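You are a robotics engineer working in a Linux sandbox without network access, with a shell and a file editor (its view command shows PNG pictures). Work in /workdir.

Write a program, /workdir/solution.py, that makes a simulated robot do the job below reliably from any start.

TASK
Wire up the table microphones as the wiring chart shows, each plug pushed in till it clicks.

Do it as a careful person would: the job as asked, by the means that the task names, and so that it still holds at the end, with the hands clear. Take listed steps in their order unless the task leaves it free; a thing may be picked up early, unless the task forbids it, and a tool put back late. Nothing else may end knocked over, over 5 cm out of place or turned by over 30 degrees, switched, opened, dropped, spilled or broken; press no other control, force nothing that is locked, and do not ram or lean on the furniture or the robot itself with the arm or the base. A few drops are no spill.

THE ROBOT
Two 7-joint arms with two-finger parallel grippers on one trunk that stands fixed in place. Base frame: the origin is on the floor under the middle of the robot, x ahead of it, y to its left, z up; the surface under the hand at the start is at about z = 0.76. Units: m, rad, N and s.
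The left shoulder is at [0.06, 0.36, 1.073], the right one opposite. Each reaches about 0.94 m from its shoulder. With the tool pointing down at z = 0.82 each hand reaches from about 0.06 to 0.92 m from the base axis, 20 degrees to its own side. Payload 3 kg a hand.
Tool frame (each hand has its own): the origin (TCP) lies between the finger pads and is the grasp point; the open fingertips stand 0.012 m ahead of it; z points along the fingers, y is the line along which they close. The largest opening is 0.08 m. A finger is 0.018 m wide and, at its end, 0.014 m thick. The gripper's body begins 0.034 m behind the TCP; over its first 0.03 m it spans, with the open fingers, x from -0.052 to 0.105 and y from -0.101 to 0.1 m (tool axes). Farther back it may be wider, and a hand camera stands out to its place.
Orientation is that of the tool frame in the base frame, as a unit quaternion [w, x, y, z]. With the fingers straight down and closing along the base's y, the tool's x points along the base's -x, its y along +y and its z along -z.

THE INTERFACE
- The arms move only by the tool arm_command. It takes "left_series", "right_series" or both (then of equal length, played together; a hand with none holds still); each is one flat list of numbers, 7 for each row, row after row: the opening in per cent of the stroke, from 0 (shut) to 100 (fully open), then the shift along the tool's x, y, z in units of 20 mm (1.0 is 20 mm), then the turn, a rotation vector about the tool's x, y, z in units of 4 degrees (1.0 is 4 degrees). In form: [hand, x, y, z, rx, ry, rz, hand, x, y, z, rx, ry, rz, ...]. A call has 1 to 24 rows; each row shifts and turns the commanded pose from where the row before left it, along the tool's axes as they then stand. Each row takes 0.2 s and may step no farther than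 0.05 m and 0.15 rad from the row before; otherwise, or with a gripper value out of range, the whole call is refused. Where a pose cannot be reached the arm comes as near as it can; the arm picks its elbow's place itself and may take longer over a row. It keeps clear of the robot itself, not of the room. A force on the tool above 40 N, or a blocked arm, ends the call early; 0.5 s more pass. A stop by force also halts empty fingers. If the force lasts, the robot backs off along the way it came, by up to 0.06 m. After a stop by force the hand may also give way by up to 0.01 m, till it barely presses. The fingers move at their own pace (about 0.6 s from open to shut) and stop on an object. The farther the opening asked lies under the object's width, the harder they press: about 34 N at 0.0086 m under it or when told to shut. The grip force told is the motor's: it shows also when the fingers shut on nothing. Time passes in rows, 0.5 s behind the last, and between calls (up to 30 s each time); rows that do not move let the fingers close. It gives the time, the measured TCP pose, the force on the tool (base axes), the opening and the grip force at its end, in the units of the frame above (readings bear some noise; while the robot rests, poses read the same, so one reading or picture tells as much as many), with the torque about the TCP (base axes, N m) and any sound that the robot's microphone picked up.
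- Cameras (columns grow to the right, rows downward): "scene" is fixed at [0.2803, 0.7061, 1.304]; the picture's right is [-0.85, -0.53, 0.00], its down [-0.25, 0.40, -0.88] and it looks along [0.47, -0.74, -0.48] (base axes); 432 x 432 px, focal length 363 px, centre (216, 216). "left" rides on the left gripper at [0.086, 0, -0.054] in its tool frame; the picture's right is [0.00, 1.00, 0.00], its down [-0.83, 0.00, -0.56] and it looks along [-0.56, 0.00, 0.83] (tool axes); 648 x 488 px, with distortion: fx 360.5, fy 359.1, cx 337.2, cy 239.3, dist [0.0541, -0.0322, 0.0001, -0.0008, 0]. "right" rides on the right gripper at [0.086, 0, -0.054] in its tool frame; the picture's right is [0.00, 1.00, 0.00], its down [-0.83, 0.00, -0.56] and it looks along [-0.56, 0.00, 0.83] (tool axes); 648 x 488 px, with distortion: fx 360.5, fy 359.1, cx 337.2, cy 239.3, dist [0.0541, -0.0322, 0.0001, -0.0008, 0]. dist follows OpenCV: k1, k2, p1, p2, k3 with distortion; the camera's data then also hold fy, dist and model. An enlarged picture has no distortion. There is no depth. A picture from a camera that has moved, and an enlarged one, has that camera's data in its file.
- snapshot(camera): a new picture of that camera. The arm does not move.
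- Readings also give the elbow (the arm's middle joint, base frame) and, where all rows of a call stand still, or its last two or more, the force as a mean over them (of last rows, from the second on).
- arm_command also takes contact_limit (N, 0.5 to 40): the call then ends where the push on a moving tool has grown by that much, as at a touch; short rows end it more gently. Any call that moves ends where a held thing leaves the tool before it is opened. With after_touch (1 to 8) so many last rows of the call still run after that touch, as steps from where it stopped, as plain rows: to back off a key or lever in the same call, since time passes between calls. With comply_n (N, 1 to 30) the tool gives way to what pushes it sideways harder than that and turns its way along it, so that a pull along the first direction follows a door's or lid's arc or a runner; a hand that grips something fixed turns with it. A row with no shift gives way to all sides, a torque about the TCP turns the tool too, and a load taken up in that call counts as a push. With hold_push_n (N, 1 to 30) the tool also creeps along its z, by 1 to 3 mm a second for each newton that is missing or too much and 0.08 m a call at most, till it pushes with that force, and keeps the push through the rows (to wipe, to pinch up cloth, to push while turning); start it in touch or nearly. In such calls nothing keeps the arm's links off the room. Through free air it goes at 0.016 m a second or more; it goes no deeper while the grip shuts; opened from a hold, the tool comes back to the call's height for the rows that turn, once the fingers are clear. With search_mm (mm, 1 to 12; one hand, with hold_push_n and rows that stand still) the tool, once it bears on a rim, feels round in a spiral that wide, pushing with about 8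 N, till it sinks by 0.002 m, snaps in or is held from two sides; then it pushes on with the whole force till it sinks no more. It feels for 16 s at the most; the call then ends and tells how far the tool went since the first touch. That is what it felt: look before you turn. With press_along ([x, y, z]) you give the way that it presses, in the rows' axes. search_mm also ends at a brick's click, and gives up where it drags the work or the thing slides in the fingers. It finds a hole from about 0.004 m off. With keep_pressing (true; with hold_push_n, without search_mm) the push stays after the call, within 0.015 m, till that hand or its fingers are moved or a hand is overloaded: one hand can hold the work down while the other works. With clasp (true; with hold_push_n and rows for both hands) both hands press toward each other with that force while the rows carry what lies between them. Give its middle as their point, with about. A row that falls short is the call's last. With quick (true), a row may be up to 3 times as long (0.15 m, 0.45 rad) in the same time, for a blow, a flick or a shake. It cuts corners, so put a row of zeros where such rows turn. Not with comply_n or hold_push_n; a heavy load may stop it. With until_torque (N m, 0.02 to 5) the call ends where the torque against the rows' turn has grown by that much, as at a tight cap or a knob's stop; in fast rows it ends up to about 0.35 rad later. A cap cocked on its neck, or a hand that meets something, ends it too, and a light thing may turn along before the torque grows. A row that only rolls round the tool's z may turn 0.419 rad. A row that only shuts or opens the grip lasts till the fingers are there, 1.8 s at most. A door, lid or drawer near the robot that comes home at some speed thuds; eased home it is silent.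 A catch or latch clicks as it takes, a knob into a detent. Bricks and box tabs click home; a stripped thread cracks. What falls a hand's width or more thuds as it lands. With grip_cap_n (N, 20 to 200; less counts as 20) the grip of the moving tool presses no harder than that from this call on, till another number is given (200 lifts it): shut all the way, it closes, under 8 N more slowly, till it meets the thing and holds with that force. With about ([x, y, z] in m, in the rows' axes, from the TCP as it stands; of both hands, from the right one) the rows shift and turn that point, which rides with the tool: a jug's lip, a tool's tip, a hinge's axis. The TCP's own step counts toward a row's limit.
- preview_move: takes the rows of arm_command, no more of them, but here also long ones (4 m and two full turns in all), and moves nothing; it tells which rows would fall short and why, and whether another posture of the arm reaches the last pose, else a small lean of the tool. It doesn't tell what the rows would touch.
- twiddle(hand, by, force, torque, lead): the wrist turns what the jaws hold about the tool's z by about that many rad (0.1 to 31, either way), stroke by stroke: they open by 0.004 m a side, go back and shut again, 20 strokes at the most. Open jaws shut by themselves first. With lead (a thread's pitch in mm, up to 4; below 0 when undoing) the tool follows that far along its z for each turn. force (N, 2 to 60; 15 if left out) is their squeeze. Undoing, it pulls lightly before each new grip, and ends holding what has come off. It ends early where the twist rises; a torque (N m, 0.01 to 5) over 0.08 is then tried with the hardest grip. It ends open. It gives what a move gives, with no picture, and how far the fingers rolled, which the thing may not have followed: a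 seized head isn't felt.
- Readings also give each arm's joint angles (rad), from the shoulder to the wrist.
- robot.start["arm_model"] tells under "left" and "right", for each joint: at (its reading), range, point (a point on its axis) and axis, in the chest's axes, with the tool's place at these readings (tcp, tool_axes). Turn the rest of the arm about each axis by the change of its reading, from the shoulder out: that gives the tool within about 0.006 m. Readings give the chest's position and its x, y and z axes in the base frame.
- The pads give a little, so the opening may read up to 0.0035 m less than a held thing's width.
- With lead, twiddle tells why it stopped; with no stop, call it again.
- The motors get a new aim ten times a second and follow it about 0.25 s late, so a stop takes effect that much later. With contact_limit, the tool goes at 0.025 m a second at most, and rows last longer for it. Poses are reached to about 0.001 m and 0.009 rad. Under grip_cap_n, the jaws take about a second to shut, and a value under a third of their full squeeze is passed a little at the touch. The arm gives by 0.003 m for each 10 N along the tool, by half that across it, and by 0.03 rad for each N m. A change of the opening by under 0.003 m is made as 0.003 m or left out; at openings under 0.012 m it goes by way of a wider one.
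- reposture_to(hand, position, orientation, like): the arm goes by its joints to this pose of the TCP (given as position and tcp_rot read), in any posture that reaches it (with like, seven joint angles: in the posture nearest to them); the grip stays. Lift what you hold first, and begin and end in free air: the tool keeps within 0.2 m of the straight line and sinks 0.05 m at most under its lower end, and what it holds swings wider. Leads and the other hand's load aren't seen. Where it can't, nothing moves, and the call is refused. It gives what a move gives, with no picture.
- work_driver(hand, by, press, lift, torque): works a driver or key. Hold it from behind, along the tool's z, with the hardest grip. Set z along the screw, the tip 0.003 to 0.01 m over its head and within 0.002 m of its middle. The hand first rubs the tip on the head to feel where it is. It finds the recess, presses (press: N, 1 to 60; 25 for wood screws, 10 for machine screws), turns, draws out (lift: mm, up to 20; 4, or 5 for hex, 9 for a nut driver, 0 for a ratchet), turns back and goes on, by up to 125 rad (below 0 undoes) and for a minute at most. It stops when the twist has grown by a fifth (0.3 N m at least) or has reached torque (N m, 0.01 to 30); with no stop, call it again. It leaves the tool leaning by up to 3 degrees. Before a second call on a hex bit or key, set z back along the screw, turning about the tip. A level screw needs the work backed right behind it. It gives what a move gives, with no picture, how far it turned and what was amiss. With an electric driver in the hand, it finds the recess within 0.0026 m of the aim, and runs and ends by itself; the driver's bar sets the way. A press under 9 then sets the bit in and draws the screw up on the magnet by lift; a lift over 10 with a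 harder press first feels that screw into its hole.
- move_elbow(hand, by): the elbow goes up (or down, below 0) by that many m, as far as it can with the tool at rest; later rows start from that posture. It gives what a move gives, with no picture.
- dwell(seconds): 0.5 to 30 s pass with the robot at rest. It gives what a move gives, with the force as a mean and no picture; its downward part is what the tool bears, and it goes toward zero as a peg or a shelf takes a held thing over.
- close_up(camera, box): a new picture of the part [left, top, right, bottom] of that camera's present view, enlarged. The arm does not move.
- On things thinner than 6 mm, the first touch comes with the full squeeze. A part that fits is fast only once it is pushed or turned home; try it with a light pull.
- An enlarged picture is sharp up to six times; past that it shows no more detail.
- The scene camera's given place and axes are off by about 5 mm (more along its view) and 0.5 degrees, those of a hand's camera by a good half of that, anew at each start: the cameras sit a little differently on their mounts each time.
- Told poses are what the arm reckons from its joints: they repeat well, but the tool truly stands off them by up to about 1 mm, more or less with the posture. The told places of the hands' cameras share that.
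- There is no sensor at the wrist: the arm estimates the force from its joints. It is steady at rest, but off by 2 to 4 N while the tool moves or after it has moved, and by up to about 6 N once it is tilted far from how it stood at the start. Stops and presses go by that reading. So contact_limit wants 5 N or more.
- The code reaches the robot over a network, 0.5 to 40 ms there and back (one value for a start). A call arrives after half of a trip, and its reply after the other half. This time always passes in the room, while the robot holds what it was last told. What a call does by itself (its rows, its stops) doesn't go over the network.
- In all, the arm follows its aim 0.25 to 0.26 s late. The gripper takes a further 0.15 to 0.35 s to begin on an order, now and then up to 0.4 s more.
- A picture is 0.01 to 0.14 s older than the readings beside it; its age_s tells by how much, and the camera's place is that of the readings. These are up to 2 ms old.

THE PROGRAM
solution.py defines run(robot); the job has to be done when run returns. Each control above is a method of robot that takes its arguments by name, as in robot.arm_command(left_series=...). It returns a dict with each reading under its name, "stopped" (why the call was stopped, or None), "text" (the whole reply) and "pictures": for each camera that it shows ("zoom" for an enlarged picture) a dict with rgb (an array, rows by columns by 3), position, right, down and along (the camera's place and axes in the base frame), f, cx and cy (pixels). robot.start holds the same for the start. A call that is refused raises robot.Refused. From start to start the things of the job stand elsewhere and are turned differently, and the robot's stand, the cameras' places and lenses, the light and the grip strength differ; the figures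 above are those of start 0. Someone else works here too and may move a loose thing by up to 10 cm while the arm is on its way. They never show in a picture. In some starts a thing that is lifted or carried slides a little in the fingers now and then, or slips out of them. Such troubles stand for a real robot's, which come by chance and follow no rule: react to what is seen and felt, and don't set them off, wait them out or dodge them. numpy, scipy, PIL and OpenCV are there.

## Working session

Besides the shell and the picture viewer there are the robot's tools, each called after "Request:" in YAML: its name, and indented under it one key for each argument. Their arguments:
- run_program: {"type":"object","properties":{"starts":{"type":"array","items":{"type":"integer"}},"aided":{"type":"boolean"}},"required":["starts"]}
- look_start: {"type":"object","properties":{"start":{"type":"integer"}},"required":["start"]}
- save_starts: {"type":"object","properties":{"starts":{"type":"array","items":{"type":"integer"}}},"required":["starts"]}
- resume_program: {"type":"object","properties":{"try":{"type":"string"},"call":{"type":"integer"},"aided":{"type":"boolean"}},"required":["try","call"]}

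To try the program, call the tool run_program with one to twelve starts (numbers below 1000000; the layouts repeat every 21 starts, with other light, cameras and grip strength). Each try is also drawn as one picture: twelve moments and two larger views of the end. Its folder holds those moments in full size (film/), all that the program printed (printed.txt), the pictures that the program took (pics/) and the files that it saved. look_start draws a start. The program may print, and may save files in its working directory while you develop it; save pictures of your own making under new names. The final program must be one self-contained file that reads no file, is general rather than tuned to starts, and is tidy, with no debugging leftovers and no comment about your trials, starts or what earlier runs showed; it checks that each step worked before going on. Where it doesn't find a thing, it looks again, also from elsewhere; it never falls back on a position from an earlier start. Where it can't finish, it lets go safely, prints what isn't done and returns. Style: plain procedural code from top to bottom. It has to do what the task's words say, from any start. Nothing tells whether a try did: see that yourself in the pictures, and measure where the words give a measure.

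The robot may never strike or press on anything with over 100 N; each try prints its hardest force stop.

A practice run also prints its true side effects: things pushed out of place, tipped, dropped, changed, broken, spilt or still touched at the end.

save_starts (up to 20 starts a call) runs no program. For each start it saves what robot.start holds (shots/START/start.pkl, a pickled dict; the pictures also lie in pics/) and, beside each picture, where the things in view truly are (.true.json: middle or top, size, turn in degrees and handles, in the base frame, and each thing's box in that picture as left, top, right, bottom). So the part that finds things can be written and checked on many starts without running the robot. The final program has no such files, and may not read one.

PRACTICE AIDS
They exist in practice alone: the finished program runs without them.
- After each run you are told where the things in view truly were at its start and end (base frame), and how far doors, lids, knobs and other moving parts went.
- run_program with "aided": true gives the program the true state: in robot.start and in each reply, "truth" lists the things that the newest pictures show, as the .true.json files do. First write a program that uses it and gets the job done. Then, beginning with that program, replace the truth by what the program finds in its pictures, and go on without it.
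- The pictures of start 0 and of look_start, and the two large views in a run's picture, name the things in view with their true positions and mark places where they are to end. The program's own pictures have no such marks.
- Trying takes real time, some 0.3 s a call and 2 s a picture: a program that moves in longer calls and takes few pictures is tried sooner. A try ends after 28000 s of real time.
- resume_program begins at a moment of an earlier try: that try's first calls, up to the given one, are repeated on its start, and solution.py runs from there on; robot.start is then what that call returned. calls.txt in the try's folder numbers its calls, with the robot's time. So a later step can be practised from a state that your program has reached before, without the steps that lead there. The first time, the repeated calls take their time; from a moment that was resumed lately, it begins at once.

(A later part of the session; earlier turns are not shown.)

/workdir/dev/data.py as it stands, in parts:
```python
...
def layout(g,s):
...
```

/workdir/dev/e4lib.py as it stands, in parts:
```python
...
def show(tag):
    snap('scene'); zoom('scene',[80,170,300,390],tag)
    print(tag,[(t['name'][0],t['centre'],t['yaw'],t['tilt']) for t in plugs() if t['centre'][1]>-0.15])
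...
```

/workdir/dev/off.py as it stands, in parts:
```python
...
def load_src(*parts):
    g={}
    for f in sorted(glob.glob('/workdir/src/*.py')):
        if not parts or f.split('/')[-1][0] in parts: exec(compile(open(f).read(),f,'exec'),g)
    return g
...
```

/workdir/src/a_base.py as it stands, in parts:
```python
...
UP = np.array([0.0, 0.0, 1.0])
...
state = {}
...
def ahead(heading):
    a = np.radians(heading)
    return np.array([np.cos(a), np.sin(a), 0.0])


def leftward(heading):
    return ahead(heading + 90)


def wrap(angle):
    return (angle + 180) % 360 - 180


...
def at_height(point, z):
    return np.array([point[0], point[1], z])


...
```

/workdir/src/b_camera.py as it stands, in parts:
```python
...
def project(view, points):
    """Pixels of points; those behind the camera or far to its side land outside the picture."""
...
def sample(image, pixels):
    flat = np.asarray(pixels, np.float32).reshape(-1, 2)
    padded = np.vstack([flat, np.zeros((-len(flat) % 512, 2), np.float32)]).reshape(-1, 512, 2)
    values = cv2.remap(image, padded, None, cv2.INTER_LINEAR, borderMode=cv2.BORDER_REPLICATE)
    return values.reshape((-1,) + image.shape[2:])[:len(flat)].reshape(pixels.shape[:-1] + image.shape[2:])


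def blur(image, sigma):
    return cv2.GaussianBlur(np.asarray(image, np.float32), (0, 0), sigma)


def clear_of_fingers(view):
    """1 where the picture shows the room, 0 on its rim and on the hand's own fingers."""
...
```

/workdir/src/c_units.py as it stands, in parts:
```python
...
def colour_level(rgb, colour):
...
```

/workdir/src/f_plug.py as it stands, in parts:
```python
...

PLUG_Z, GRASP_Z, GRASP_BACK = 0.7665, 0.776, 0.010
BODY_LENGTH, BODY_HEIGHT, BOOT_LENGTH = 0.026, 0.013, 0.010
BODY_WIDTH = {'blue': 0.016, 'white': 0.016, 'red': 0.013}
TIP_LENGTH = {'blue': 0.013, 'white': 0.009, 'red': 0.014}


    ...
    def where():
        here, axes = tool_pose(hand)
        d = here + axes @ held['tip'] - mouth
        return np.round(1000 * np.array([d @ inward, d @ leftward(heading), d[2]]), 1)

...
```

```bash
cd /workdir && cat > src/d_leads.py <<'EOF'


# ---------------------------------------------------------------- plugs and cords

PLUG_Z, CORD_Z, CORD_LENGTH = 0.7665, 0.7630, 0.280
BODY_LENGTH, BODY_HEIGHT, BOOT_LENGTH = 0.026, 0.013, 0.010
BODY_WIDTH = {'blue': 0.016, 'white': 0.016, 'red': 0.013}
TIP_LENGTH = {'blue': 0.013, 'white': 0.009, 'red': 0.014}
FULL_LEVEL = {'blue': 60.0, 'white': 110.0, 'red': 60.0}


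def mark_colours(view):
    """Adds to a picture from above how much each colour stands out in narrow things on the table."""
    free = clear_of_fingers(view)
    for unit in state['units'].values():
        depth, width, height = unit['size']
        corners = np.array([unit['place'] + a * depth * ahead(unit['heading']) + b * width * leftward(unit['heading'])
                            + c * height * UP for a in (0, 1) for b in (-0.5, 0.5) for c in (0, 1)])
        if abs(unit['place'][1] - view['origin'][1]) < 0.5:
            cv2.fillConvexPoly(free, cv2.convexHull(project(view, corners).astype(np.int32)), 0)
    view['free'] = free
    for colour, full in FULL_LEVEL.items():
        level = blur(colour_level(view['rgb'], colour), 0.7)
        view[colour] = cv2.morphologyEx(level, cv2.MORPH_TOPHAT, np.ones((41, 41), np.uint8)) / full
    return view


def colour_at(views, colour, places):
    """How strongly the nearest picture shows a colour at these places.

    The lamps' reflections are white too, but they move with the camera: white has to show in two.
    """
    pixels = [project(view, places) for view in views]
    levels = np.array([sample(view[colour], seen) for view, seen in zip(views, pixels)] + [0 * places[..., 0]])
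    distances = np.array([np.where(sample(view['free'], seen) > 0.99, np.linalg.norm(places - view['origin'], axis=-1), 9)
                          for view, seen in zip(views, pixels)] + [0 * places[..., 0] + 5])
    order = np.argsort(distances, axis=0)[:2]
    first, second = np.take_along_axis(levels, order, 0)
    return np.where(order[1] < len(views), np.minimum(first, second), first) if colour == 'white' else first


def boot_end(plug):
    return plug['place'] - (BODY_LENGTH / 2 + BOOT_LENGTH) * ahead(plug['heading'])


def plug_pattern(colour):
    """Points round a plug, along it and across, and how much of its colour each should show."""
    along, across = (a.ravel() for a in np.meshgrid(np.arange(-0.039, 0.034, 0.002), np.arange(-0.014, 0.0141, 0.002)))
    width = np.select([along > BODY_LENGTH / 2, along > -BODY_LENGTH / 2, along > -BODY_LENGTH / 2 - BOOT_LENGTH],
                      [-1, BODY_WIDTH[colour] + 0.001, 0.008], 0.005)
    shown = np.clip((width / 2 - np.abs(across)) / 0.003 + 0.5, 0, 1)
    if colour == 'white':
        shown[(along > BODY_LENGTH / 2) & (along < BODY_LENGTH / 2 + TIP_LENGTH[colour]) & (np.abs(across) < 0.007)] = 0.5
    return along, across, (shown - shown.mean()) / np.linalg.norm(shown - shown.mean())


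def find_plugs(views, colour):
    """The plugs of a colour that lie on the table, best seen first."""
    grain, corner = 0.001, np.array([0.49, min(view['origin'][1] for view in views) - 0.3])
    x, y = np.meshgrid(np.arange(corner[0], 0.92, grain),
                       np.arange(corner[1], max(view['origin'][1] for view in views) + 0.3, grain), indexing='ij')
    level = colour_at(views, colour, np.dstack([x, y, np.full_like(x, PLUG_Z - 0.001)])).astype(np.float32)
    solid = blur(cv2.morphologyEx(level, cv2.MORPH_OPEN, cv2.getStructuringElement(cv2.MORPH_ELLIPSE, (9, 9))), 4)
    along, across, pattern = plug_pattern(colour)

    def best_fit(place, heading, shifts, turns):
        tried = np.stack(np.meshgrid(place[0] + shifts, place[1] + shifts, heading + turns), -1).reshape(-1, 3)
        cos, sin = np.cos(np.radians(tried[:, 2:])), np.sin(np.radians(tried[:, 2:]))
        values = sample(level, np.stack([tried[:, 1:2] + along * sin + across * cos - corner[1],
                                         tried[:, :1] + along * cos - across * sin - corner[0]], -1) / grain)
        values -= values.mean(1, keepdims=True)
        fit = values @ pattern / np.sqrt((values ** 2).sum(1) + 0.004 * len(pattern))
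        return tried[fit.argmax(), :2], tried[fit.argmax(), 2], fit.max()

    found = []
    for row, column in np.argwhere((solid == ndimage.maximum_filter(solid, 13)) & (solid > 0.25)):
        place, heading, fit = best_fit(corner + grain * np.array([row, column]), 0, np.arange(-0.009, 0.01, 0.003), np.arange(0, 360, 10))
        if fit > 0.5:
            place, heading, fit = best_fit(place, heading, np.arange(-0.003, 0.0031, 0.00075), np.arange(-9, 10, 1.5))
            found.append({'colour': colour, 'place': at_height(place, PLUG_Z), 'heading': wrap(heading), 'fit': fit})
    plugs = []
    for plug in sorted(found, key=lambda plug: -plug['fit']):
        if plug['fit'] > 0.6 and all(np.linalg.norm(plug['place'] - other['place']) > 0.015 for other in plugs):
            plugs.append(plug)
    return plugs


def follow_cord(views, plug, others):
    """Follows the cord that leaves a plug; gives for each other plug the cost of the best way there, and that way."""
    step, turns = 0.005, np.arange(-24, 25, 6)
    views = [view for view in views if abs(view['origin'][1] - plug['place'][1]) < 0.55]
    ways, headings, costs = boot_end(plug)[None, None], np.array([plug['heading'] + 180.0]), np.zeros(1)
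    best = [(np.inf, None)] * len(others)
    for length in np.arange(step, CORD_LENGTH + 0.03, step):
        parent = np.repeat(np.arange(len(costs)), len(turns))
        turn = np.tile(turns, len(costs))
        headings = headings[parent] + turn
        ends = ways[parent, -1] + step * np.column_stack([np.cos(np.radians(headings)), np.sin(np.radians(headings)), 0 * turn])
        ends[:, 2] = CORD_Z + (plug['place'][2] - CORD_Z) * (1 + np.cos(np.pi * min(length / 0.12, 1))) / 2
        costs = costs[parent] + (turn / 20) ** 2 + np.clip(1 - colour_at(views, plug['colour'], ends), 0, 1)
        order = np.argsort(costs)
        cells = np.round(ends[order, :2] / 0.002) @ [1e3, 1e6] + headings[order] % 360 // 12
        keep = order[np.sort(np.unique(cells, return_index=True)[1])[:900]]
        ways, headings, costs = np.concatenate([ways[parent[keep]], ends[keep, None]], 1), headings[keep], costs[keep]
        for k, other in enumerate(others if length > CORD_LENGTH - 0.03 else []):
            total = (costs + np.linalg.norm((ways[:, -1] - boot_end(other))[:, :2], axis=1) / 0.002
                     + (wrap(headings - other['heading']) / 20) ** 2 + ((length - CORD_LENGTH) / 0.008) ** 2)
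            if total.min() < best[k][0]:
                best[k] = (total.min(), ways[total.argmin()])
    return best
EOF
python3 - <<'EOF'
p='/workdir/src/f_plug.py'; s=open(p).read()
s=s.replace('''PLUG_Z, GRASP_Z, GRASP_BACK = 0.7665, 0.776, 0.010
BODY_LENGTH, BODY_HEIGHT, BOOT_LENGTH = 0.026, 0.013, 0.010
BODY_WIDTH = {'blue': 0.016, 'white': 0.016, 'red': 0.013}
TIP_LENGTH = {'blue': 0.013, 'white': 0.009, 'red': 0.014}
''','GRASP_Z, GRASP_BACK = 0.776, 0.010\n'); open(p,'w').write(s)
EOF
cat > dev/t_leads.py <<'EOF'
import sys; sys.path.insert(0,'/workdir/dev')
from data import *
from multiprocessing import Pool
g=load_src()
def one(s):
    over,units,true=layout(g,s); g['state']['units']=units; t0=time.time()
    views=[g['mark_colours'](v) for v in over]; o=f'{s}:'; errs=[]
    for c,n in (('blue',8),('red',2),('white',2)):
        P=g['find_plugs'](views,c); o+=f" {c[0]}{len(P)} {P[min(n,len(P))-1]['fit']:.2f}"+(f"/{P[n]['fit']:.2f}" if len(P)>n else '')
        for t in true:
            if t['colour']!=c: continue
            p=min(P,key=lambda p:np.linalg.norm(p['place']-t['place'])); d=p['place']-t['place']
            errs.append([1000*d@g['ahead'](t['heading']),1000*d@g['leftward'](t['heading']),g['wrap'](p['heading']-t['heading'])])
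        P=P[:n]; good=[];sec=[];ln=[]
        for p in P:
            r=sorted(g['follow_cord'](views,p,[q for q in P if q is not p]),key=lambda r:r[0]); good.append(r[0][0]); ln.append(len(r[0][1])-1)
            if len(r)>1: sec.append(r[1][0]-r[0][0])
        o+=f" cost<{max(good):.0f} L{np.mean(ln)*5:.0f}"+(f" gap>{min(sec):.1f}" if sec else '')+';'
    e=np.array(errs); return o+f" err {np.abs(e).max(0).round(1)} mean {e[:,0].mean():.1f} t{time.time()-t0:.0f}"
if __name__=='__main__':
    with Pool(4) as p: print('\n'.join(p.map(one,range(20))))
EOF
nproc; OMP_NUM_THREADS=1 python3 dev/t_leads.py
```

```text
2
0: b18 0.78/0.74 cost<226 L282 gap>1.0; r2 0.97 cost<3 L285; w27 0.92/0.78 cost<4 L285; err [114.5 217.2  43. ] mean -9.3 t12
1: b21 0.87/0.77 cost<4 L284 gap>45.2; r4 0.97/0.73 cost<2 L280; w29 0.91/0.78 cost<5 L285; err [5.1 3.5 3. ] mean 0.2 t10
2: b33 0.90/0.75 cost<3 L284 gap>10.2; r2 0.97 cost<2 L285; w29 0.94/0.82 cost<3 L285; err [3.1 1.  2. ] mean 1.0 t11
3: b30 0.95/0.80 cost<3 L281 gap>12.6; r2 0.96 cost<3 L280; w34 0.90/0.78 cost<3 L285; err [3.8 1.6 3. ] mean 0.2 t11
4: b25 0.90/0.74 cost<3 L280 gap>36.1; r2 0.96 cost<3 L280; w27 0.90/0.79 cost<4 L285; err [1.9 1.3 3.5] mean 0.0 t13
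5: b19 0.91/0.73 cost<5 L282 gap>17.1; r2 0.96 cost<3 L285; w26 0.91/0.79 cost<3 L285; err [1.4 2.1 2.5] mean -0.1 t11
6: b27 0.93/0.79 cost<5 L283 gap>35.0; r2 0.96 cost<3 L285; w25 0.93/0.79 cost<4 L285; err [2.6 2.9 2. ] mean 1.2 t11
7: b28 0.90/0.74 cost<4 L284 gap>27.3; r2 0.96 cost<3 L285; w30 0.95/0.79 cost<3 L285; err [2.6 1.1 2.5] mean 1.3 t11
8: b22 0.94/0.73 cost<4 L286 gap>0.2; r2 0.97 cost<4 L285; w31 0.94/0.80 cost<3 L285; err [4.7 3.7 4. ] mean 1.9 t12
9: b21 0.89/0.76 cost<7 L283 gap>27.8; r2 0.95 cost<4 L285; w29 0.89/0.78 cost<6 L285; err [3.  3.2 2.5] mean 0.8 t13
10: b26 0.90/0.74 cost<4 L284 gap>13.0; r2 0.94 cost<4 L285; w27 0.92/0.77 cost<3 L285; err [2.9 2.1 2.5] mean 1.5 t12
11: b22 0.93/0.71 cost<4 L285 gap>15.9; r2 0.96 cost<4 L285; w23 0.94/0.78 cost<3 L285; err [4.1 2.4 3. ] mean 1.7 t10
12: b20 0.92/0.73 cost<4 L284 gap>28.2; r2 0.97 cost<4 L285; w29 0.92/0.81 cost<3 L285; err [4.4 3.8 4. ] mean 1.8 t12
13: b29 0.89/0.76 cost<3 L284 gap>43.5; r3 0.97/0.63 cost<2 L280; w29 0.93/0.79 cost<3 L285; err [2.3 1.4 2. ] mean -0.2 t11
14: b29 0.93/0.73 cost<3 L284 gap>0.0; r2 0.97 cost<4 L285; w32 0.88/0.79 cost<4 L285; err [2.7 3.3 3.5] mean 1.7 t12
15: b24 0.92/0.71 cost<8 L284 gap>16.8; r2 0.95 cost<15 L280; w25 0.91/0.79 cost<3 L285; err [2.9 2.7 3.5] mean 1.1 t12
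16: b23 0.91/0.72 cost<3 L284 gap>43.1; r2 0.97 cost<4 L280; w30 0.88/0.80 cost<4 L285; err [3.8 1.4 3.5] mean 1.2 t8
17: b23 0.90/0.70 cost<3 L282 gap>46.3; r2 0.97 cost<4 L285; w20 0.94/0.77 cost<6 L285; err [2. 1. 3.] mean 0.9 t6
18: b28 0.93/0.75 cost<3 L284 gap>17.5; r2 0.97 cost<3 L285; w34 0.91/0.77 cost<4 L290; err [6.3 3.  3.5] mean 1.3 t7
19: b25 0.91/0.77 cost<4 L281 gap>23.8; r2 0.97 cost<3 L280; w28 0.94/0.82 cost<3 L285; err [3.5 1.3 3.5] mean -0.1 t5
```

```bash
cd /workdir; ls src dev runs; wc -l src/*.py; cat src/a_base.py src/b_camera.py
```

```text
dev:
cache
charts.py
data.py
dbg.py
e1.py
e2.py
e3.py
e4.py
e4lib.py
e5.py
e6.py
e7.py
e8.py
f1.py
f2.py
f3.py
g1.py
g2.py
g3.py
lib0.py
lib1.py
mk.sh
mont.py
off.py
ortho.py
p1.py
p10.py
p11.py
p2.py
p3.py
p4.py
p5.py
p6.py
p7.py
p8.py
p9.py
sh.py
t_leads.py
t_lev.py
t_ortho.py
t_u2.py
t_units.py

runs:
002_start1
003_start0
004_start0
005_start0
006_start0
007_start0
008_start0
009_start0
010_start0
011_start0
012_start0
013_start0
013_start1
013_start2
013_start3
013_start4
013_start5
013_start6
013_start7
013_start8
013_start9
014_start0
015_start0
016_start0
017_start10
017_start11
017_start12
017_start13
017_start14
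017_start21
018_start10
018_start11
018_start13
018_start21
019_start12
019_start13
019_start21
020_start13
021_start21
022_start21
023_start21
024_start21
025_start10
025_start11
025_start12
025_start13
025_start14
025_start15
025_start16
025_start17
025_start18
025_start19

src:
a_base.py
b_camera.py
c_units.py
d_leads.py
e_moves.py
f_plug.py
  127 src/a_base.py
  103 src/b_camera.py
  125 src/c_units.py
  110 src/d_leads.py
   95 src/e_moves.py
   94 src/f_plug.py
  654 total
"""Wires up the table microphones.

Headings are in degrees about the vertical (0 is straight ahead).  A hand's tilt is how far its
fingers lean toward its heading; its camera is on the side that it leans away from.
"""
import cv2
import numpy as np
from scipy import ndimage
from scipy.optimize import least_squares
from scipy.spatial.transform import Rotation

TABLE_Z = 0.760
UP = np.array([0.0, 0.0, 1.0])
SIDE = {'left': 1, 'right': -1}
SHOULDER = {'left': np.array([0.06, 0.36]), 'right': np.array([0.06, -0.36])}

state = {}


# ---------------------------------------------------------------- geometry

def ahead(heading):
    a = np.radians(heading)
    return np.array([np.cos(a), np.sin(a), 0.0])


def leftward(heading):
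    return ahead(heading + 90)


def wrap(angle):
    return (angle + 180) % 360 - 180


def heading_of(vector):
    return np.degrees(np.arctan2(vector[1], vector[0]))


def at_height(point, z):
    return np.array([point[0], point[1], z])


def tool_axes(heading, tilt, roll=0.0):
    return Rotation.from_euler('ZXY', [heading, roll, 180 - tilt], degrees=True).as_matrix()


# ---------------------------------------------------------------- the arms

def call(name, **arguments):
    reply = getattr(state['robot'], name)(**arguments)
    state['now'] = {**state['now'], **reply}
    return reply


def tool_pose(hand):
    w, x, y, z = state['now'][hand + '_tcp_rot']
    return np.array(state['now'][hand + '_position'], float), Rotation.from_quat([x, y, z, w]).as_matrix()


def wrist_heading(hand, point, heading):
    """The heading, give or take whole turns, that lies nearest the middle of the wrist's range."""
    middle = heading_of(point[:2] - SHOULDER[hand]) - 44 * SIDE[hand]
    return middle + wrap(heading - middle)


def stance(hand):
    """Place, heading, tilt and roll of a hand."""
    point, axes = tool_pose(hand)
    heading = heading_of(axes[:, 1]) - 90
    heading = state['heading'][hand] + wrap(heading - state['heading'][hand])
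    tilt = np.arctan2(axes[:, 2] @ ahead(heading), -axes[:, 0] @ ahead(heading))
    return point, heading, np.degrees(tilt), np.degrees(np.arcsin(axes[2, 1]))


def rows_along(hand, stances, step):
    """Rows that lead a hand through stances; where one has no roll, the fingertips are level."""
    point, axes = tool_pose(hand)
    begin = stance(hand)
    rows = []
    for end in stances:
        end = (*end, 0.0)[:4]
        turn = np.linalg.norm(np.subtract(end[1:], begin[1:]))
        count = max(1, int(np.ceil(max(np.linalg.norm(end[0] - begin[0]) / step, turn / 7.5))))
        for share in np.arange(1, count + 1) / count:
            place, *angles = (a + (b - a) * share for a, b in zip(begin, end))
            turned = tool_axes(*angles)
            rows.append([state['opening'][hand] / 0.0008, *(axes.T @ (place - point) / 0.02),
                         *(Rotation.from_matrix(axes.T @ turned).as_rotvec(degrees=True) / 4)])
            point, axes = place, turned
        begin = end
    return rows


def play(hand, rows, **options):
    for first in range(0, len(rows), 24):
        series = [float(value) for row in rows[first:first + 24] for value in row]
        reply = call('arm_command', **{hand + '_series': series}, **options)
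        state['heading'][hand] = stance(hand)[1]
        if reply['stopped']:
            break
    return reply


def go(hand, stances, step=0.045, **options):
    """Moves through the stances, in calls short enough to keep count of the wrist's turns."""
    rows = rows_along(hand, stances, step)
    for first in range(0, len(rows), 22):
        reply = play(hand, rows[first:first + 22], **options)
        if reply['stopped']:
            break
    return reply


def shift(hand, by, step=0.02, **options):
    point, *angles = stance(hand)
    return go(hand, [(point + by, *angles)], step, **options)


def set_fingers(hand, opening):
    state['opening'][hand] = opening
    return play(hand, [[opening / 0.0008, 0, 0, 0, 0, 0, 0]])


def start(robot):
    state.update(robot=robot, now=dict(robot.start), heading={hand: 0.0 for hand in SIDE},
                 opening={hand: 0.08 for hand in SIDE}, mount={hand: CAMERA_MOUNT for hand in SIDE}, sockets={})
    state['first view'] = {hand: make_view(hand, robot.start['pictures'][hand]) for hand in SIDE}


# ---------------------------------------------------------------- the hand cameras

CAMERA_MOUNT = np.array([0.086, 0.0, -0.054])
PAD_REAR_X, PAD_FRONT_X, PAD_TIP_Z, PAD_TOP_Z, PAD_DEPTH = 0.0112, -0.0055, 0.0086, -0.0073, 0.0081


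def make_view(hand, picture):
    point, axes = tool_pose(hand)
    return {'rgb': picture['rgb'].astype(np.float32), 'tool': (point, axes),
            'origin': point + axes @ state['mount'][hand],
            'axes': np.array([picture['right'], picture['down'], picture['along']], float),
            'focal': np.array([picture['f'], picture.get('fy', picture['f'])]),
            'centre': np.array([picture['cx'], picture['cy']]) - 0.5,
            'dist': np.array(picture.get('dist', np.zeros(5)), float),
            'opening': state['now'][hand + '_opening'], 'hand': hand}


def look(hand):
    return make_view(hand, call('snapshot', camera=hand)['pictures'][hand])


def project(view, points):
    """Pixels of points; those behind the camera or far to its side land outside the picture."""
    local = (points - view['origin']) @ view['axes'].T
    depth = np.maximum(local[..., 2], 1e-4)
    x, y = np.clip(local[..., 0] / depth, -1.3, 1.3), np.clip(local[..., 1] / depth, -1.0, 1.0)
    k1, k2, p1, p2, k3 = view['dist']
    r2 = np.minimum(x * x + y * y, 1.6)
    gain = 1 + r2 * (k1 + r2 * (k2 + r2 * k3))
    bent = np.stack([x * gain + 2 * p1 * x * y + p2 * (r2 + 2 * x * x),
                     y * gain + 2 * p2 * x * y + p1 * (r2 + 2 * y * y)], -1)
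    return view['centre'] + view['focal'] * bent


def sample(image, pixels):
    flat = np.asarray(pixels, np.float32).reshape(-1, 2)
    padded = np.vstack([flat, np.zeros((-len(flat) % 512, 2), np.float32)]).reshape(-1, 512, 2)
    values = cv2.remap(image, padded, None, cv2.INTER_LINEAR, borderMode=cv2.BORDER_REPLICATE)
    return values.reshape((-1,) + image.shape[2:])[:len(flat)].reshape(pixels.shape[:-1] + image.shape[2:])


def blur(image, sigma):
    return cv2.GaussianBlur(np.asarray(image, np.float32), (0, 0), sigma)


def clear_of_fingers(view):
    """1 where the picture shows the room, 0 on its rim and on the hand's own fingers."""
    point, axes = view['tool']
    free = np.zeros(view['rgb'].shape[:2], np.uint8)
    free[2:-2, 2:-2] = 1
    for side in (-1, 1):
        corners = np.array([[x, side * (view['opening'] / 2 + y), z] for x in (-0.011, 0.013)
                            for y, z in ((-0.002, 0.011), (0.016, 0.011), (-0.002, -0.012), (0.03, -0.04), (0.02, -0.01))])
        cv2.fillConvexPoly(free, cv2.convexHull(project(view, point + corners @ axes.T).astype(np.int32)), 0)
    return free.astype(np.float32)


def mount_seen_in(view):
    """Where the camera sits on the hand, from the edges of the finger pads in its picture."""
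    point, axes = view['tool']
    half = view['opening'] / 2
    ends = np.array([edge for s in (-1, 1) for edge in (
        [(PAD_REAR_X, s * (half + PAD_DEPTH), PAD_TOP_Z + 0.002), (PAD_REAR_X - 0.001, s * (half + PAD_DEPTH), PAD_TIP_Z - 0.002)],
        [(PAD_REAR_X - 0.001, s * (half + 0.002), PAD_TIP_Z), (PAD_REAR_X - 0.001, s * (half + 0.007), PAD_TIP_Z)],
        [(PAD_FRONT_X, s * (half + 0.001), PAD_TOP_Z), (PAD_FRONT_X, s * (half + 0.005), PAD_TOP_Z)])])
    share = np.linspace(0, 1, 8)[None, :, None]
    edges = point + (ends[:, :1] * (1 - share) + ends[:, 1:] * share) @ axes.T
    pixels = project(view, edges)
    run = pixels[:, -1] - pixels[:, 0]
    normal = np.stack([-run[:, 1], run[:, 0]], 1) / np.linalg.norm(run, axis=1)[:, None]
    pads = project(view, point + np.repeat([[0, -half - 0.004, 0.002], [0, half + 0.004, 0.002]], 3, 0) @ axes.T)
    normal *= np.sign(((pixels.mean(1) - pads) * normal).sum(1))[:, None]

    image = blur(view['rgb'], 1.0)
    steps = np.arange(-0.0105, 0.0106, 0.00075)
    offsets = np.stack(np.meshgrid(steps, steps, steps), -1).reshape(-1, 3)
    tried = project(view, edges - offsets[:, None, None])
    levels = np.log(image + 8)
    step = sample(levels, tried + 2.5 * normal[:, None]) - sample(levels, tried - 2.5 * normal[:, None])
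    contrast = np.minimum(np.linalg.norm(step, axis=-1), 1.0)
    contrast[:, [0, 3]] = 2 * np.clip(step[:, [0, 3]].mean(-1), 0, 1)
    offset = offsets[np.argmax(contrast.mean((1, 2)) - 0.002 * ((offsets / 0.003) ** 2).sum(1))]

    for span in (5.0, 3.5):
        pixels = project(view, edges - offset)
        across = np.arange(-span, span + 0.01, 0.25)
        profile = sample(image, pixels[:, None] + across[:, None, None] * normal[:, None, None]).mean(2)
        slope = np.linalg.norm(profile[:, 8:] - profile[:, :-8], axis=-1) + 1e-3
        crest = np.maximum(slope - 0.7 * slope.max(1, keepdims=True), 0)
        found = pixels.mean(1) + normal * ((crest * across[4:-4]).sum(1) / crest.sum(1))[:, None]
        weight = np.minimum(slope.max(1) / 15, 1)
        offset = least_squares(lambda x: ((project(view, edges - x).mean(1) - found) * normal).sum(1) * weight,
                               offset, x_scale=1e-3, loss='soft_l1', f_scale=0.7).x
    return axes.T @ (view['origin'] + offset - point)


def calibrate(hand, views):
    """Sets the camera's place on the hand from these pictures, and corrects them too."""
    state['mount'][hand] = np.median([mount_seen_in(view) for view in views], axis=0)
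    for view in views:
        view['origin'] = view['tool'][0] + view['tool'][1] @ state['mount'][hand]
```

```bash
cd /workdir; cat src/c_units.py src/d_leads.py
```

```text
# ---------------------------------------------------------------- units and their sockets

LOW_Z, HIGH_Z = 0.784, 0.840
# Each socket: its colour, how far left of its unit's middle it is, and its height.
STACK_SOCKETS = {'control LINE': ('blue', -0.095, LOW_Z), 'control USB': ('white', -0.010, LOW_Z),
                 'control REC': ('red', 0.085, LOW_Z), 'call box USB': ('white', -0.056, HIGH_Z),
                 'recorder IN': ('red', 0.033, HIGH_Z)}
SEAT_SOCKETS = {'IN': ('blue', 0.032, LOW_Z), 'OUT': ('blue', -0.032, LOW_Z)}
STACK_SIZE, SEAT_SIZE = (0.130, 0.244, 0.114), (0.120, 0.116, 0.060)
PLATE_HOLE = {'blue': (0.0148, 0.0112), 'white': (0.0134, 0.0058), 'red': (0.0055, 0.0055)}


def colour_level(rgb, colour):
    red, green, blue = np.moveaxis(rgb, -1, 0)
    if colour == 'blue':
        return np.maximum(blue - np.maximum(red, (red + green) / 2), 0)
    if colour == 'red':
        return np.maximum(red - 1.75 * green + 0.25 * blue, 0)
    return np.minimum(np.minimum(red, green), blue)


def plate_pattern(colour, across, up, soft):
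    """How strongly a socket's plate shows its colour at these offsets from its middle."""
    def box(width, height):
        return (np.clip((width / 2 - np.abs(across)) / soft + 0.5, 0, 1)
                * np.clip((height / 2 - np.abs(up)) / soft + 0.5, 0, 1))
    face = 0.65 if colour == 'white' else 0.0
    return face + (1 - face) * box(0.022, 0.017) - box(*PLATE_HOLE[colour])


def plate_map(view, colour, places):
    """How well a plate fits the picture at each of these places."""
    level = blur(colour_level(view['rgb'], colour), 0.8)
    across, up = (a.ravel() for a in np.meshgrid(np.array([-13, -9, -4.5, 0, 4.5, 9, 13]) / 1000,
                                                 np.array([-10.5, -7, -2, 2, 7, 10.5]) / 1000))
    pattern = plate_pattern(colour, across, up, 0.002)
    pattern = (pattern - pattern.mean()) / np.linalg.norm(pattern - pattern.mean())
    middle = project(view, places)
    rise = project(view, places + 0.01 * UP) - middle
    best = np.zeros(places.shape[:-1])
    for heading in (-20, 0, 20):
        side = project(view, places + 0.01 * leftward(heading)) - middle
        values = np.stack([sample(level, middle + 100 * (a * side + u * rise)) for a, u in zip(across, up)], -1)
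        values -= values.mean(-1, keepdims=True)
        best = np.maximum(best, values @ pattern / np.sqrt((values ** 2).sum(-1) + 300))
    return best * sample(clear_of_fingers(view), middle)


def find_plates(views, colour):
    """Low sockets of a colour, from left to right."""
    x, y = np.meshgrid(np.arange(0.68, 0.92, 0.002), np.arange(-0.80, 0.50, 0.0015), indexing='ij')
    places = np.dstack([x, y, np.full_like(x, LOW_Z)])
    fit = np.max([plate_map(view, colour, places) for view in views], axis=0)
    peaks = (fit == ndimage.maximum_filter(fit, size=(41, 41))) & (fit > 0.72)
    return sorted(places[peaks], key=lambda place: -place[1])


def make_unit(place, heading, size, sockets):
    return {'place': at_height(place, TABLE_Z), 'heading': heading, 'size': size, 'sockets': sockets}


def socket_place(unit, name):
    _, left, z = unit['sockets'][name]
    return at_height(unit['place'] + left * leftward(unit['heading']), z)


def find_units(views):
    """The stack of control unit, call box and recorder, and the four seats; None unless all are seen."""
    blues = find_plates(views, 'blue')
    span = STACK_SOCKETS['control REC'][1] - STACK_SOCKETS['control LINE'][1]
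    pairs = [(red, blue) for red in find_plates(views, 'red') for blue in blues
             if red[1] > blue[1] and abs(np.linalg.norm(red - blue) - span) < 0.010]
    if not pairs:
        return None
    rec, line = pairs[0]
    heading = heading_of(rec - line) - 90
    units = {'stack': make_unit(line - STACK_SOCKETS['control LINE'][1] * leftward(heading), heading,
                                STACK_SIZE, STACK_SOCKETS)}
    rest = [blue for blue in blues if blue[1] < line[1]]
    while len(rest) > 1:
        left = rest.pop(0)
        if abs(np.linalg.norm(left - rest[0]) - 2 * SEAT_SOCKETS['IN'][1]) < 0.011:
            right, name = rest.pop(0), f'seat {len(units)}'
            units[name] = make_unit((left + right) / 2, heading_of(left - right) - 90, SEAT_SIZE,
                                    {f'{name} {port}': socket for port, socket in SEAT_SOCKETS.items()})
    return units if len(units) == 5 else None


def plate_ray(view, unit, name):
    """The direction in which the picture shows a socket's middle, or None."""
    colour, place, left = unit['sockets'][name][0], socket_place(unit, name), leftward(unit['heading'])
    grain, reach = 0.00025, 28
    across, up = np.meshgrid(np.arange(-54 - reach, 55 + reach) * grain, np.arange(-42 - reach, 43 + reach) * grain)
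    pixels = project(view, place + across[..., None] * left + up[..., None] * UP)
    if sample(clear_of_fingers(view), pixels[reach:-reach, reach:-reach]).min() < 0.5:
        return None
    pattern = plate_pattern(colour, across, up, 0.0008)[reach:-reach, reach:-reach]
    fit = cv2.matchTemplate(sample(colour_level(view['rgb'], colour), pixels), pattern.astype(np.float32),
                            cv2.TM_CCOEFF_NORMED)
    if fit.max() < 0.7:
        return None
    crest = np.maximum(fit - fit.max() + 0.03, 0)
    row, column = np.array(ndimage.center_of_mass(crest)) - reach
    ray = place + grain * (column * left + row * UP) - view['origin']
    return ray / np.linalg.norm(ray)


def fit_unit(unit, views):
    """Moves a unit to where the pictures show its sockets; returns the sightings."""
    def misses(x, sightings):
        trial = {**unit, 'place': at_height(x, TABLE_Z), 'heading': 1000 * x[2]}
        offsets = [np.cross(socket_place(trial, name) + x[3] * UP - view['origin'], ray) for name, view, ray in sightings]
        return 1000 * np.append(np.ravel(offsets), 0.5 * x[3])

    for _ in range(2):
        sightings = [(name, view, plate_ray(view, unit, name)) for name in unit['sockets'] for view in views]
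        sightings = [sighting for sighting in sightings if sighting[2] is not None]
        if len({name for name, _, _ in sightings}) < 2:
            break
        x = least_squares(misses, [*unit['place'][:2], unit['heading'] / 1000, 0], args=(sightings,),
                          x_scale=1e-3, loss='soft_l1').x
        unit.update(place=at_height(x, TABLE_Z), heading=1000 * x[2], rise=x[3])
    return sightings


# ---------------------------------------------------------------- plugs and cords

PLUG_Z, CORD_Z, CORD_LENGTH = 0.7665, 0.7630, 0.280
BODY_LENGTH, BODY_HEIGHT, BOOT_LENGTH = 0.026, 0.013, 0.010
BODY_WIDTH = {'blue': 0.016, 'white': 0.016, 'red': 0.013}
TIP_LENGTH = {'blue': 0.013, 'white': 0.009, 'red': 0.014}
FULL_LEVEL = {'blue': 60.0, 'white': 110.0, 'red': 60.0}


def mark_colours(view):
    """Adds to a picture from above how much each colour stands out in narrow things on the table."""
    free = clear_of_fingers(view)
    for unit in state['units'].values():
        depth, width, height = unit['size']
        corners = np.array([unit['place'] + a * depth * ahead(unit['heading']) + b * width * leftward(unit['heading'])
                            + c * height * UP for a in (0, 1) for b in (-0.5, 0.5) for c in (0, 1)])
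        if abs(unit['place'][1] - view['origin'][1]) < 0.5:
            cv2.fillConvexPoly(free, cv2.convexHull(project(view, corners).astype(np.int32)), 0)
    view['free'] = free
    for colour, full in FULL_LEVEL.items():
        level = blur(colour_level(view['rgb'], colour), 0.7)
        view[colour] = cv2.morphologyEx(level, cv2.MORPH_TOPHAT, np.ones((41, 41), np.uint8)) / full
    return view


def colour_at(views, colour, places):
    """How strongly the nearest picture shows a colour at these places.

    The lamps' reflections are white too, but they move with the camera: white has to show in two.
    """
    pixels = [project(view, places) for view in views]
    levels = np.array([sample(view[colour], seen) for view, seen in zip(views, pixels)] + [0 * places[..., 0]])
    distances = np.array([np.where(sample(view['free'], seen) > 0.99, np.linalg.norm(places - view['origin'], axis=-1), 9)
                          for view, seen in zip(views, pixels)] + [0 * places[..., 0] + 5])
    order = np.argsort(distances, axis=0)[:2]
    first, second = np.take_along_axis(levels, order, 0)
    return np.where(order[1] < len(views), np.minimum(first, second), first) if colour == 'white' else first


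def boot_end(plug):
    return plug['place'] - (BODY_LENGTH / 2 + BOOT_LENGTH) * ahead(plug['heading'])


def plug_pattern(colour):
    """Points round a plug, along it and across, and how much of its colour each should show."""
    along, across = (a.ravel() for a in np.meshgrid(np.arange(-0.039, 0.034, 0.002), np.arange(-0.014, 0.0141, 0.002)))
    width = np.select([along > BODY_LENGTH / 2, along > -BODY_LENGTH / 2, along > -BODY_LENGTH / 2 - BOOT_LENGTH],
                      [-1, BODY_WIDTH[colour] + 0.001, 0.008], 0.005)
    shown = np.clip((width / 2 - np.abs(across)) / 0.003 + 0.5, 0, 1)
    if colour == 'white':
        shown[(along > BODY_LENGTH / 2) & (along < BODY_LENGTH / 2 + TIP_LENGTH[colour]) & (np.abs(across) < 0.007)] = 0.5
    return along, across, (shown - shown.mean()) / np.linalg.norm(shown - shown.mean())


def find_plugs(views, colour):
    """The plugs of a colour that lie on the table, best seen first."""
    grain, corner = 0.001, np.array([0.49, min(view['origin'][1] for view in views) - 0.3])
    x, y = np.meshgrid(np.arange(corner[0], 0.92, grain),
                       np.arange(corner[1], max(view['origin'][1] for view in views) + 0.3, grain), indexing='ij')
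    level = colour_at(views, colour, np.dstack([x, y, np.full_like(x, PLUG_Z - 0.001)])).astype(np.float32)
    solid = blur(cv2.morphologyEx(level, cv2.MORPH_OPEN, cv2.getStructuringElement(cv2.MORPH_ELLIPSE, (9, 9))), 4)
    along, across, pattern = plug_pattern(colour)

    def best_fit(place, heading, shifts, turns):
        tried = np.stack(np.meshgrid(place[0] + shifts, place[1] + shifts, heading + turns), -1).reshape(-1, 3)
        cos, sin = np.cos(np.radians(tried[:, 2:])), np.sin(np.radians(tried[:, 2:]))
        values = sample(level, np.stack([tried[:, 1:2] + along * sin + across * cos - corner[1],
                                         tried[:, :1] + along * cos - across * sin - corner[0]], -1) / grain)
        values -= values.mean(1, keepdims=True)
        fit = values @ pattern / np.sqrt((values ** 2).sum(1) + 0.004 * len(pattern))
        return tried[fit.argmax(), :2], tried[fit.argmax(), 2], fit.max()

    found = []
    for row, column in np.argwhere((solid == ndimage.maximum_filter(solid, 13)) & (solid > 0.25)):
        place, heading, fit = best_fit(corner + grain * np.array([row, column]), 0, np.arange(-0.009, 0.01, 0.003), np.arange(0, 360, 10))
        if fit > 0.5:
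            place, heading, fit = best_fit(place, heading, np.arange(-0.003, 0.0031, 0.00075), np.arange(-9, 10, 1.5))
            found.append({'colour': colour, 'place': at_height(place, PLUG_Z), 'heading': wrap(heading), 'fit': fit})
    plugs = []
    for plug in sorted(found, key=lambda plug: -plug['fit']):
        if plug['fit'] > 0.6 and all(np.linalg.norm(plug['place'] - other['place']) > 0.015 for other in plugs):
            plugs.append(plug)
    return plugs


def follow_cord(views, plug, others):
    """Follows the cord that leaves a plug; gives for each other plug the cost of the best way there, and that way."""
    step, turns = 0.005, np.arange(-24, 25, 6)
    views = [view for view in views if abs(view['origin'][1] - plug['place'][1]) < 0.55]
    ways, headings, costs = boot_end(plug)[None, None], np.array([plug['heading'] + 180.0]), np.zeros(1)
    best = [(np.inf, None)] * len(others)
    for length in np.arange(step, CORD_LENGTH + 0.03, step):
        parent = np.repeat(np.arange(len(costs)), len(turns))
        turn = np.tile(turns, len(costs))
        headings = headings[parent] + turn
        ends = ways[parent, -1] + step * np.column_stack([np.cos(np.radians(headings)), np.sin(np.radians(headings)), 0 * turn])
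        ends[:, 2] = CORD_Z + (plug['place'][2] - CORD_Z) * (1 + np.cos(np.pi * min(length / 0.12, 1))) / 2
        costs = costs[parent] + (turn / 20) ** 2 + np.clip(1 - colour_at(views, plug['colour'], ends), 0, 1)
        order = np.argsort(costs)
        cells = np.round(ends[order, :2] / 0.002) @ [1e3, 1e6] + headings[order] % 360 // 12
        keep = order[np.sort(np.unique(cells, return_index=True)[1])[:900]]
        ways, headings, costs = np.concatenate([ways[parent[keep]], ends[keep, None]], 1), headings[keep], costs[keep]
        for k, other in enumerate(others if length > CORD_LENGTH - 0.03 else []):
            total = (costs + np.linalg.norm((ways[:, -1] - boot_end(other))[:, :2], axis=1) / 0.002
                     + (wrap(headings - other['heading']) / 20) ** 2 + ((length - CORD_LENGTH) / 0.008) ** 2)
            if total.min() < best[k][0]:
                best[k] = (total.min(), ways[total.argmin()])
    return best
```

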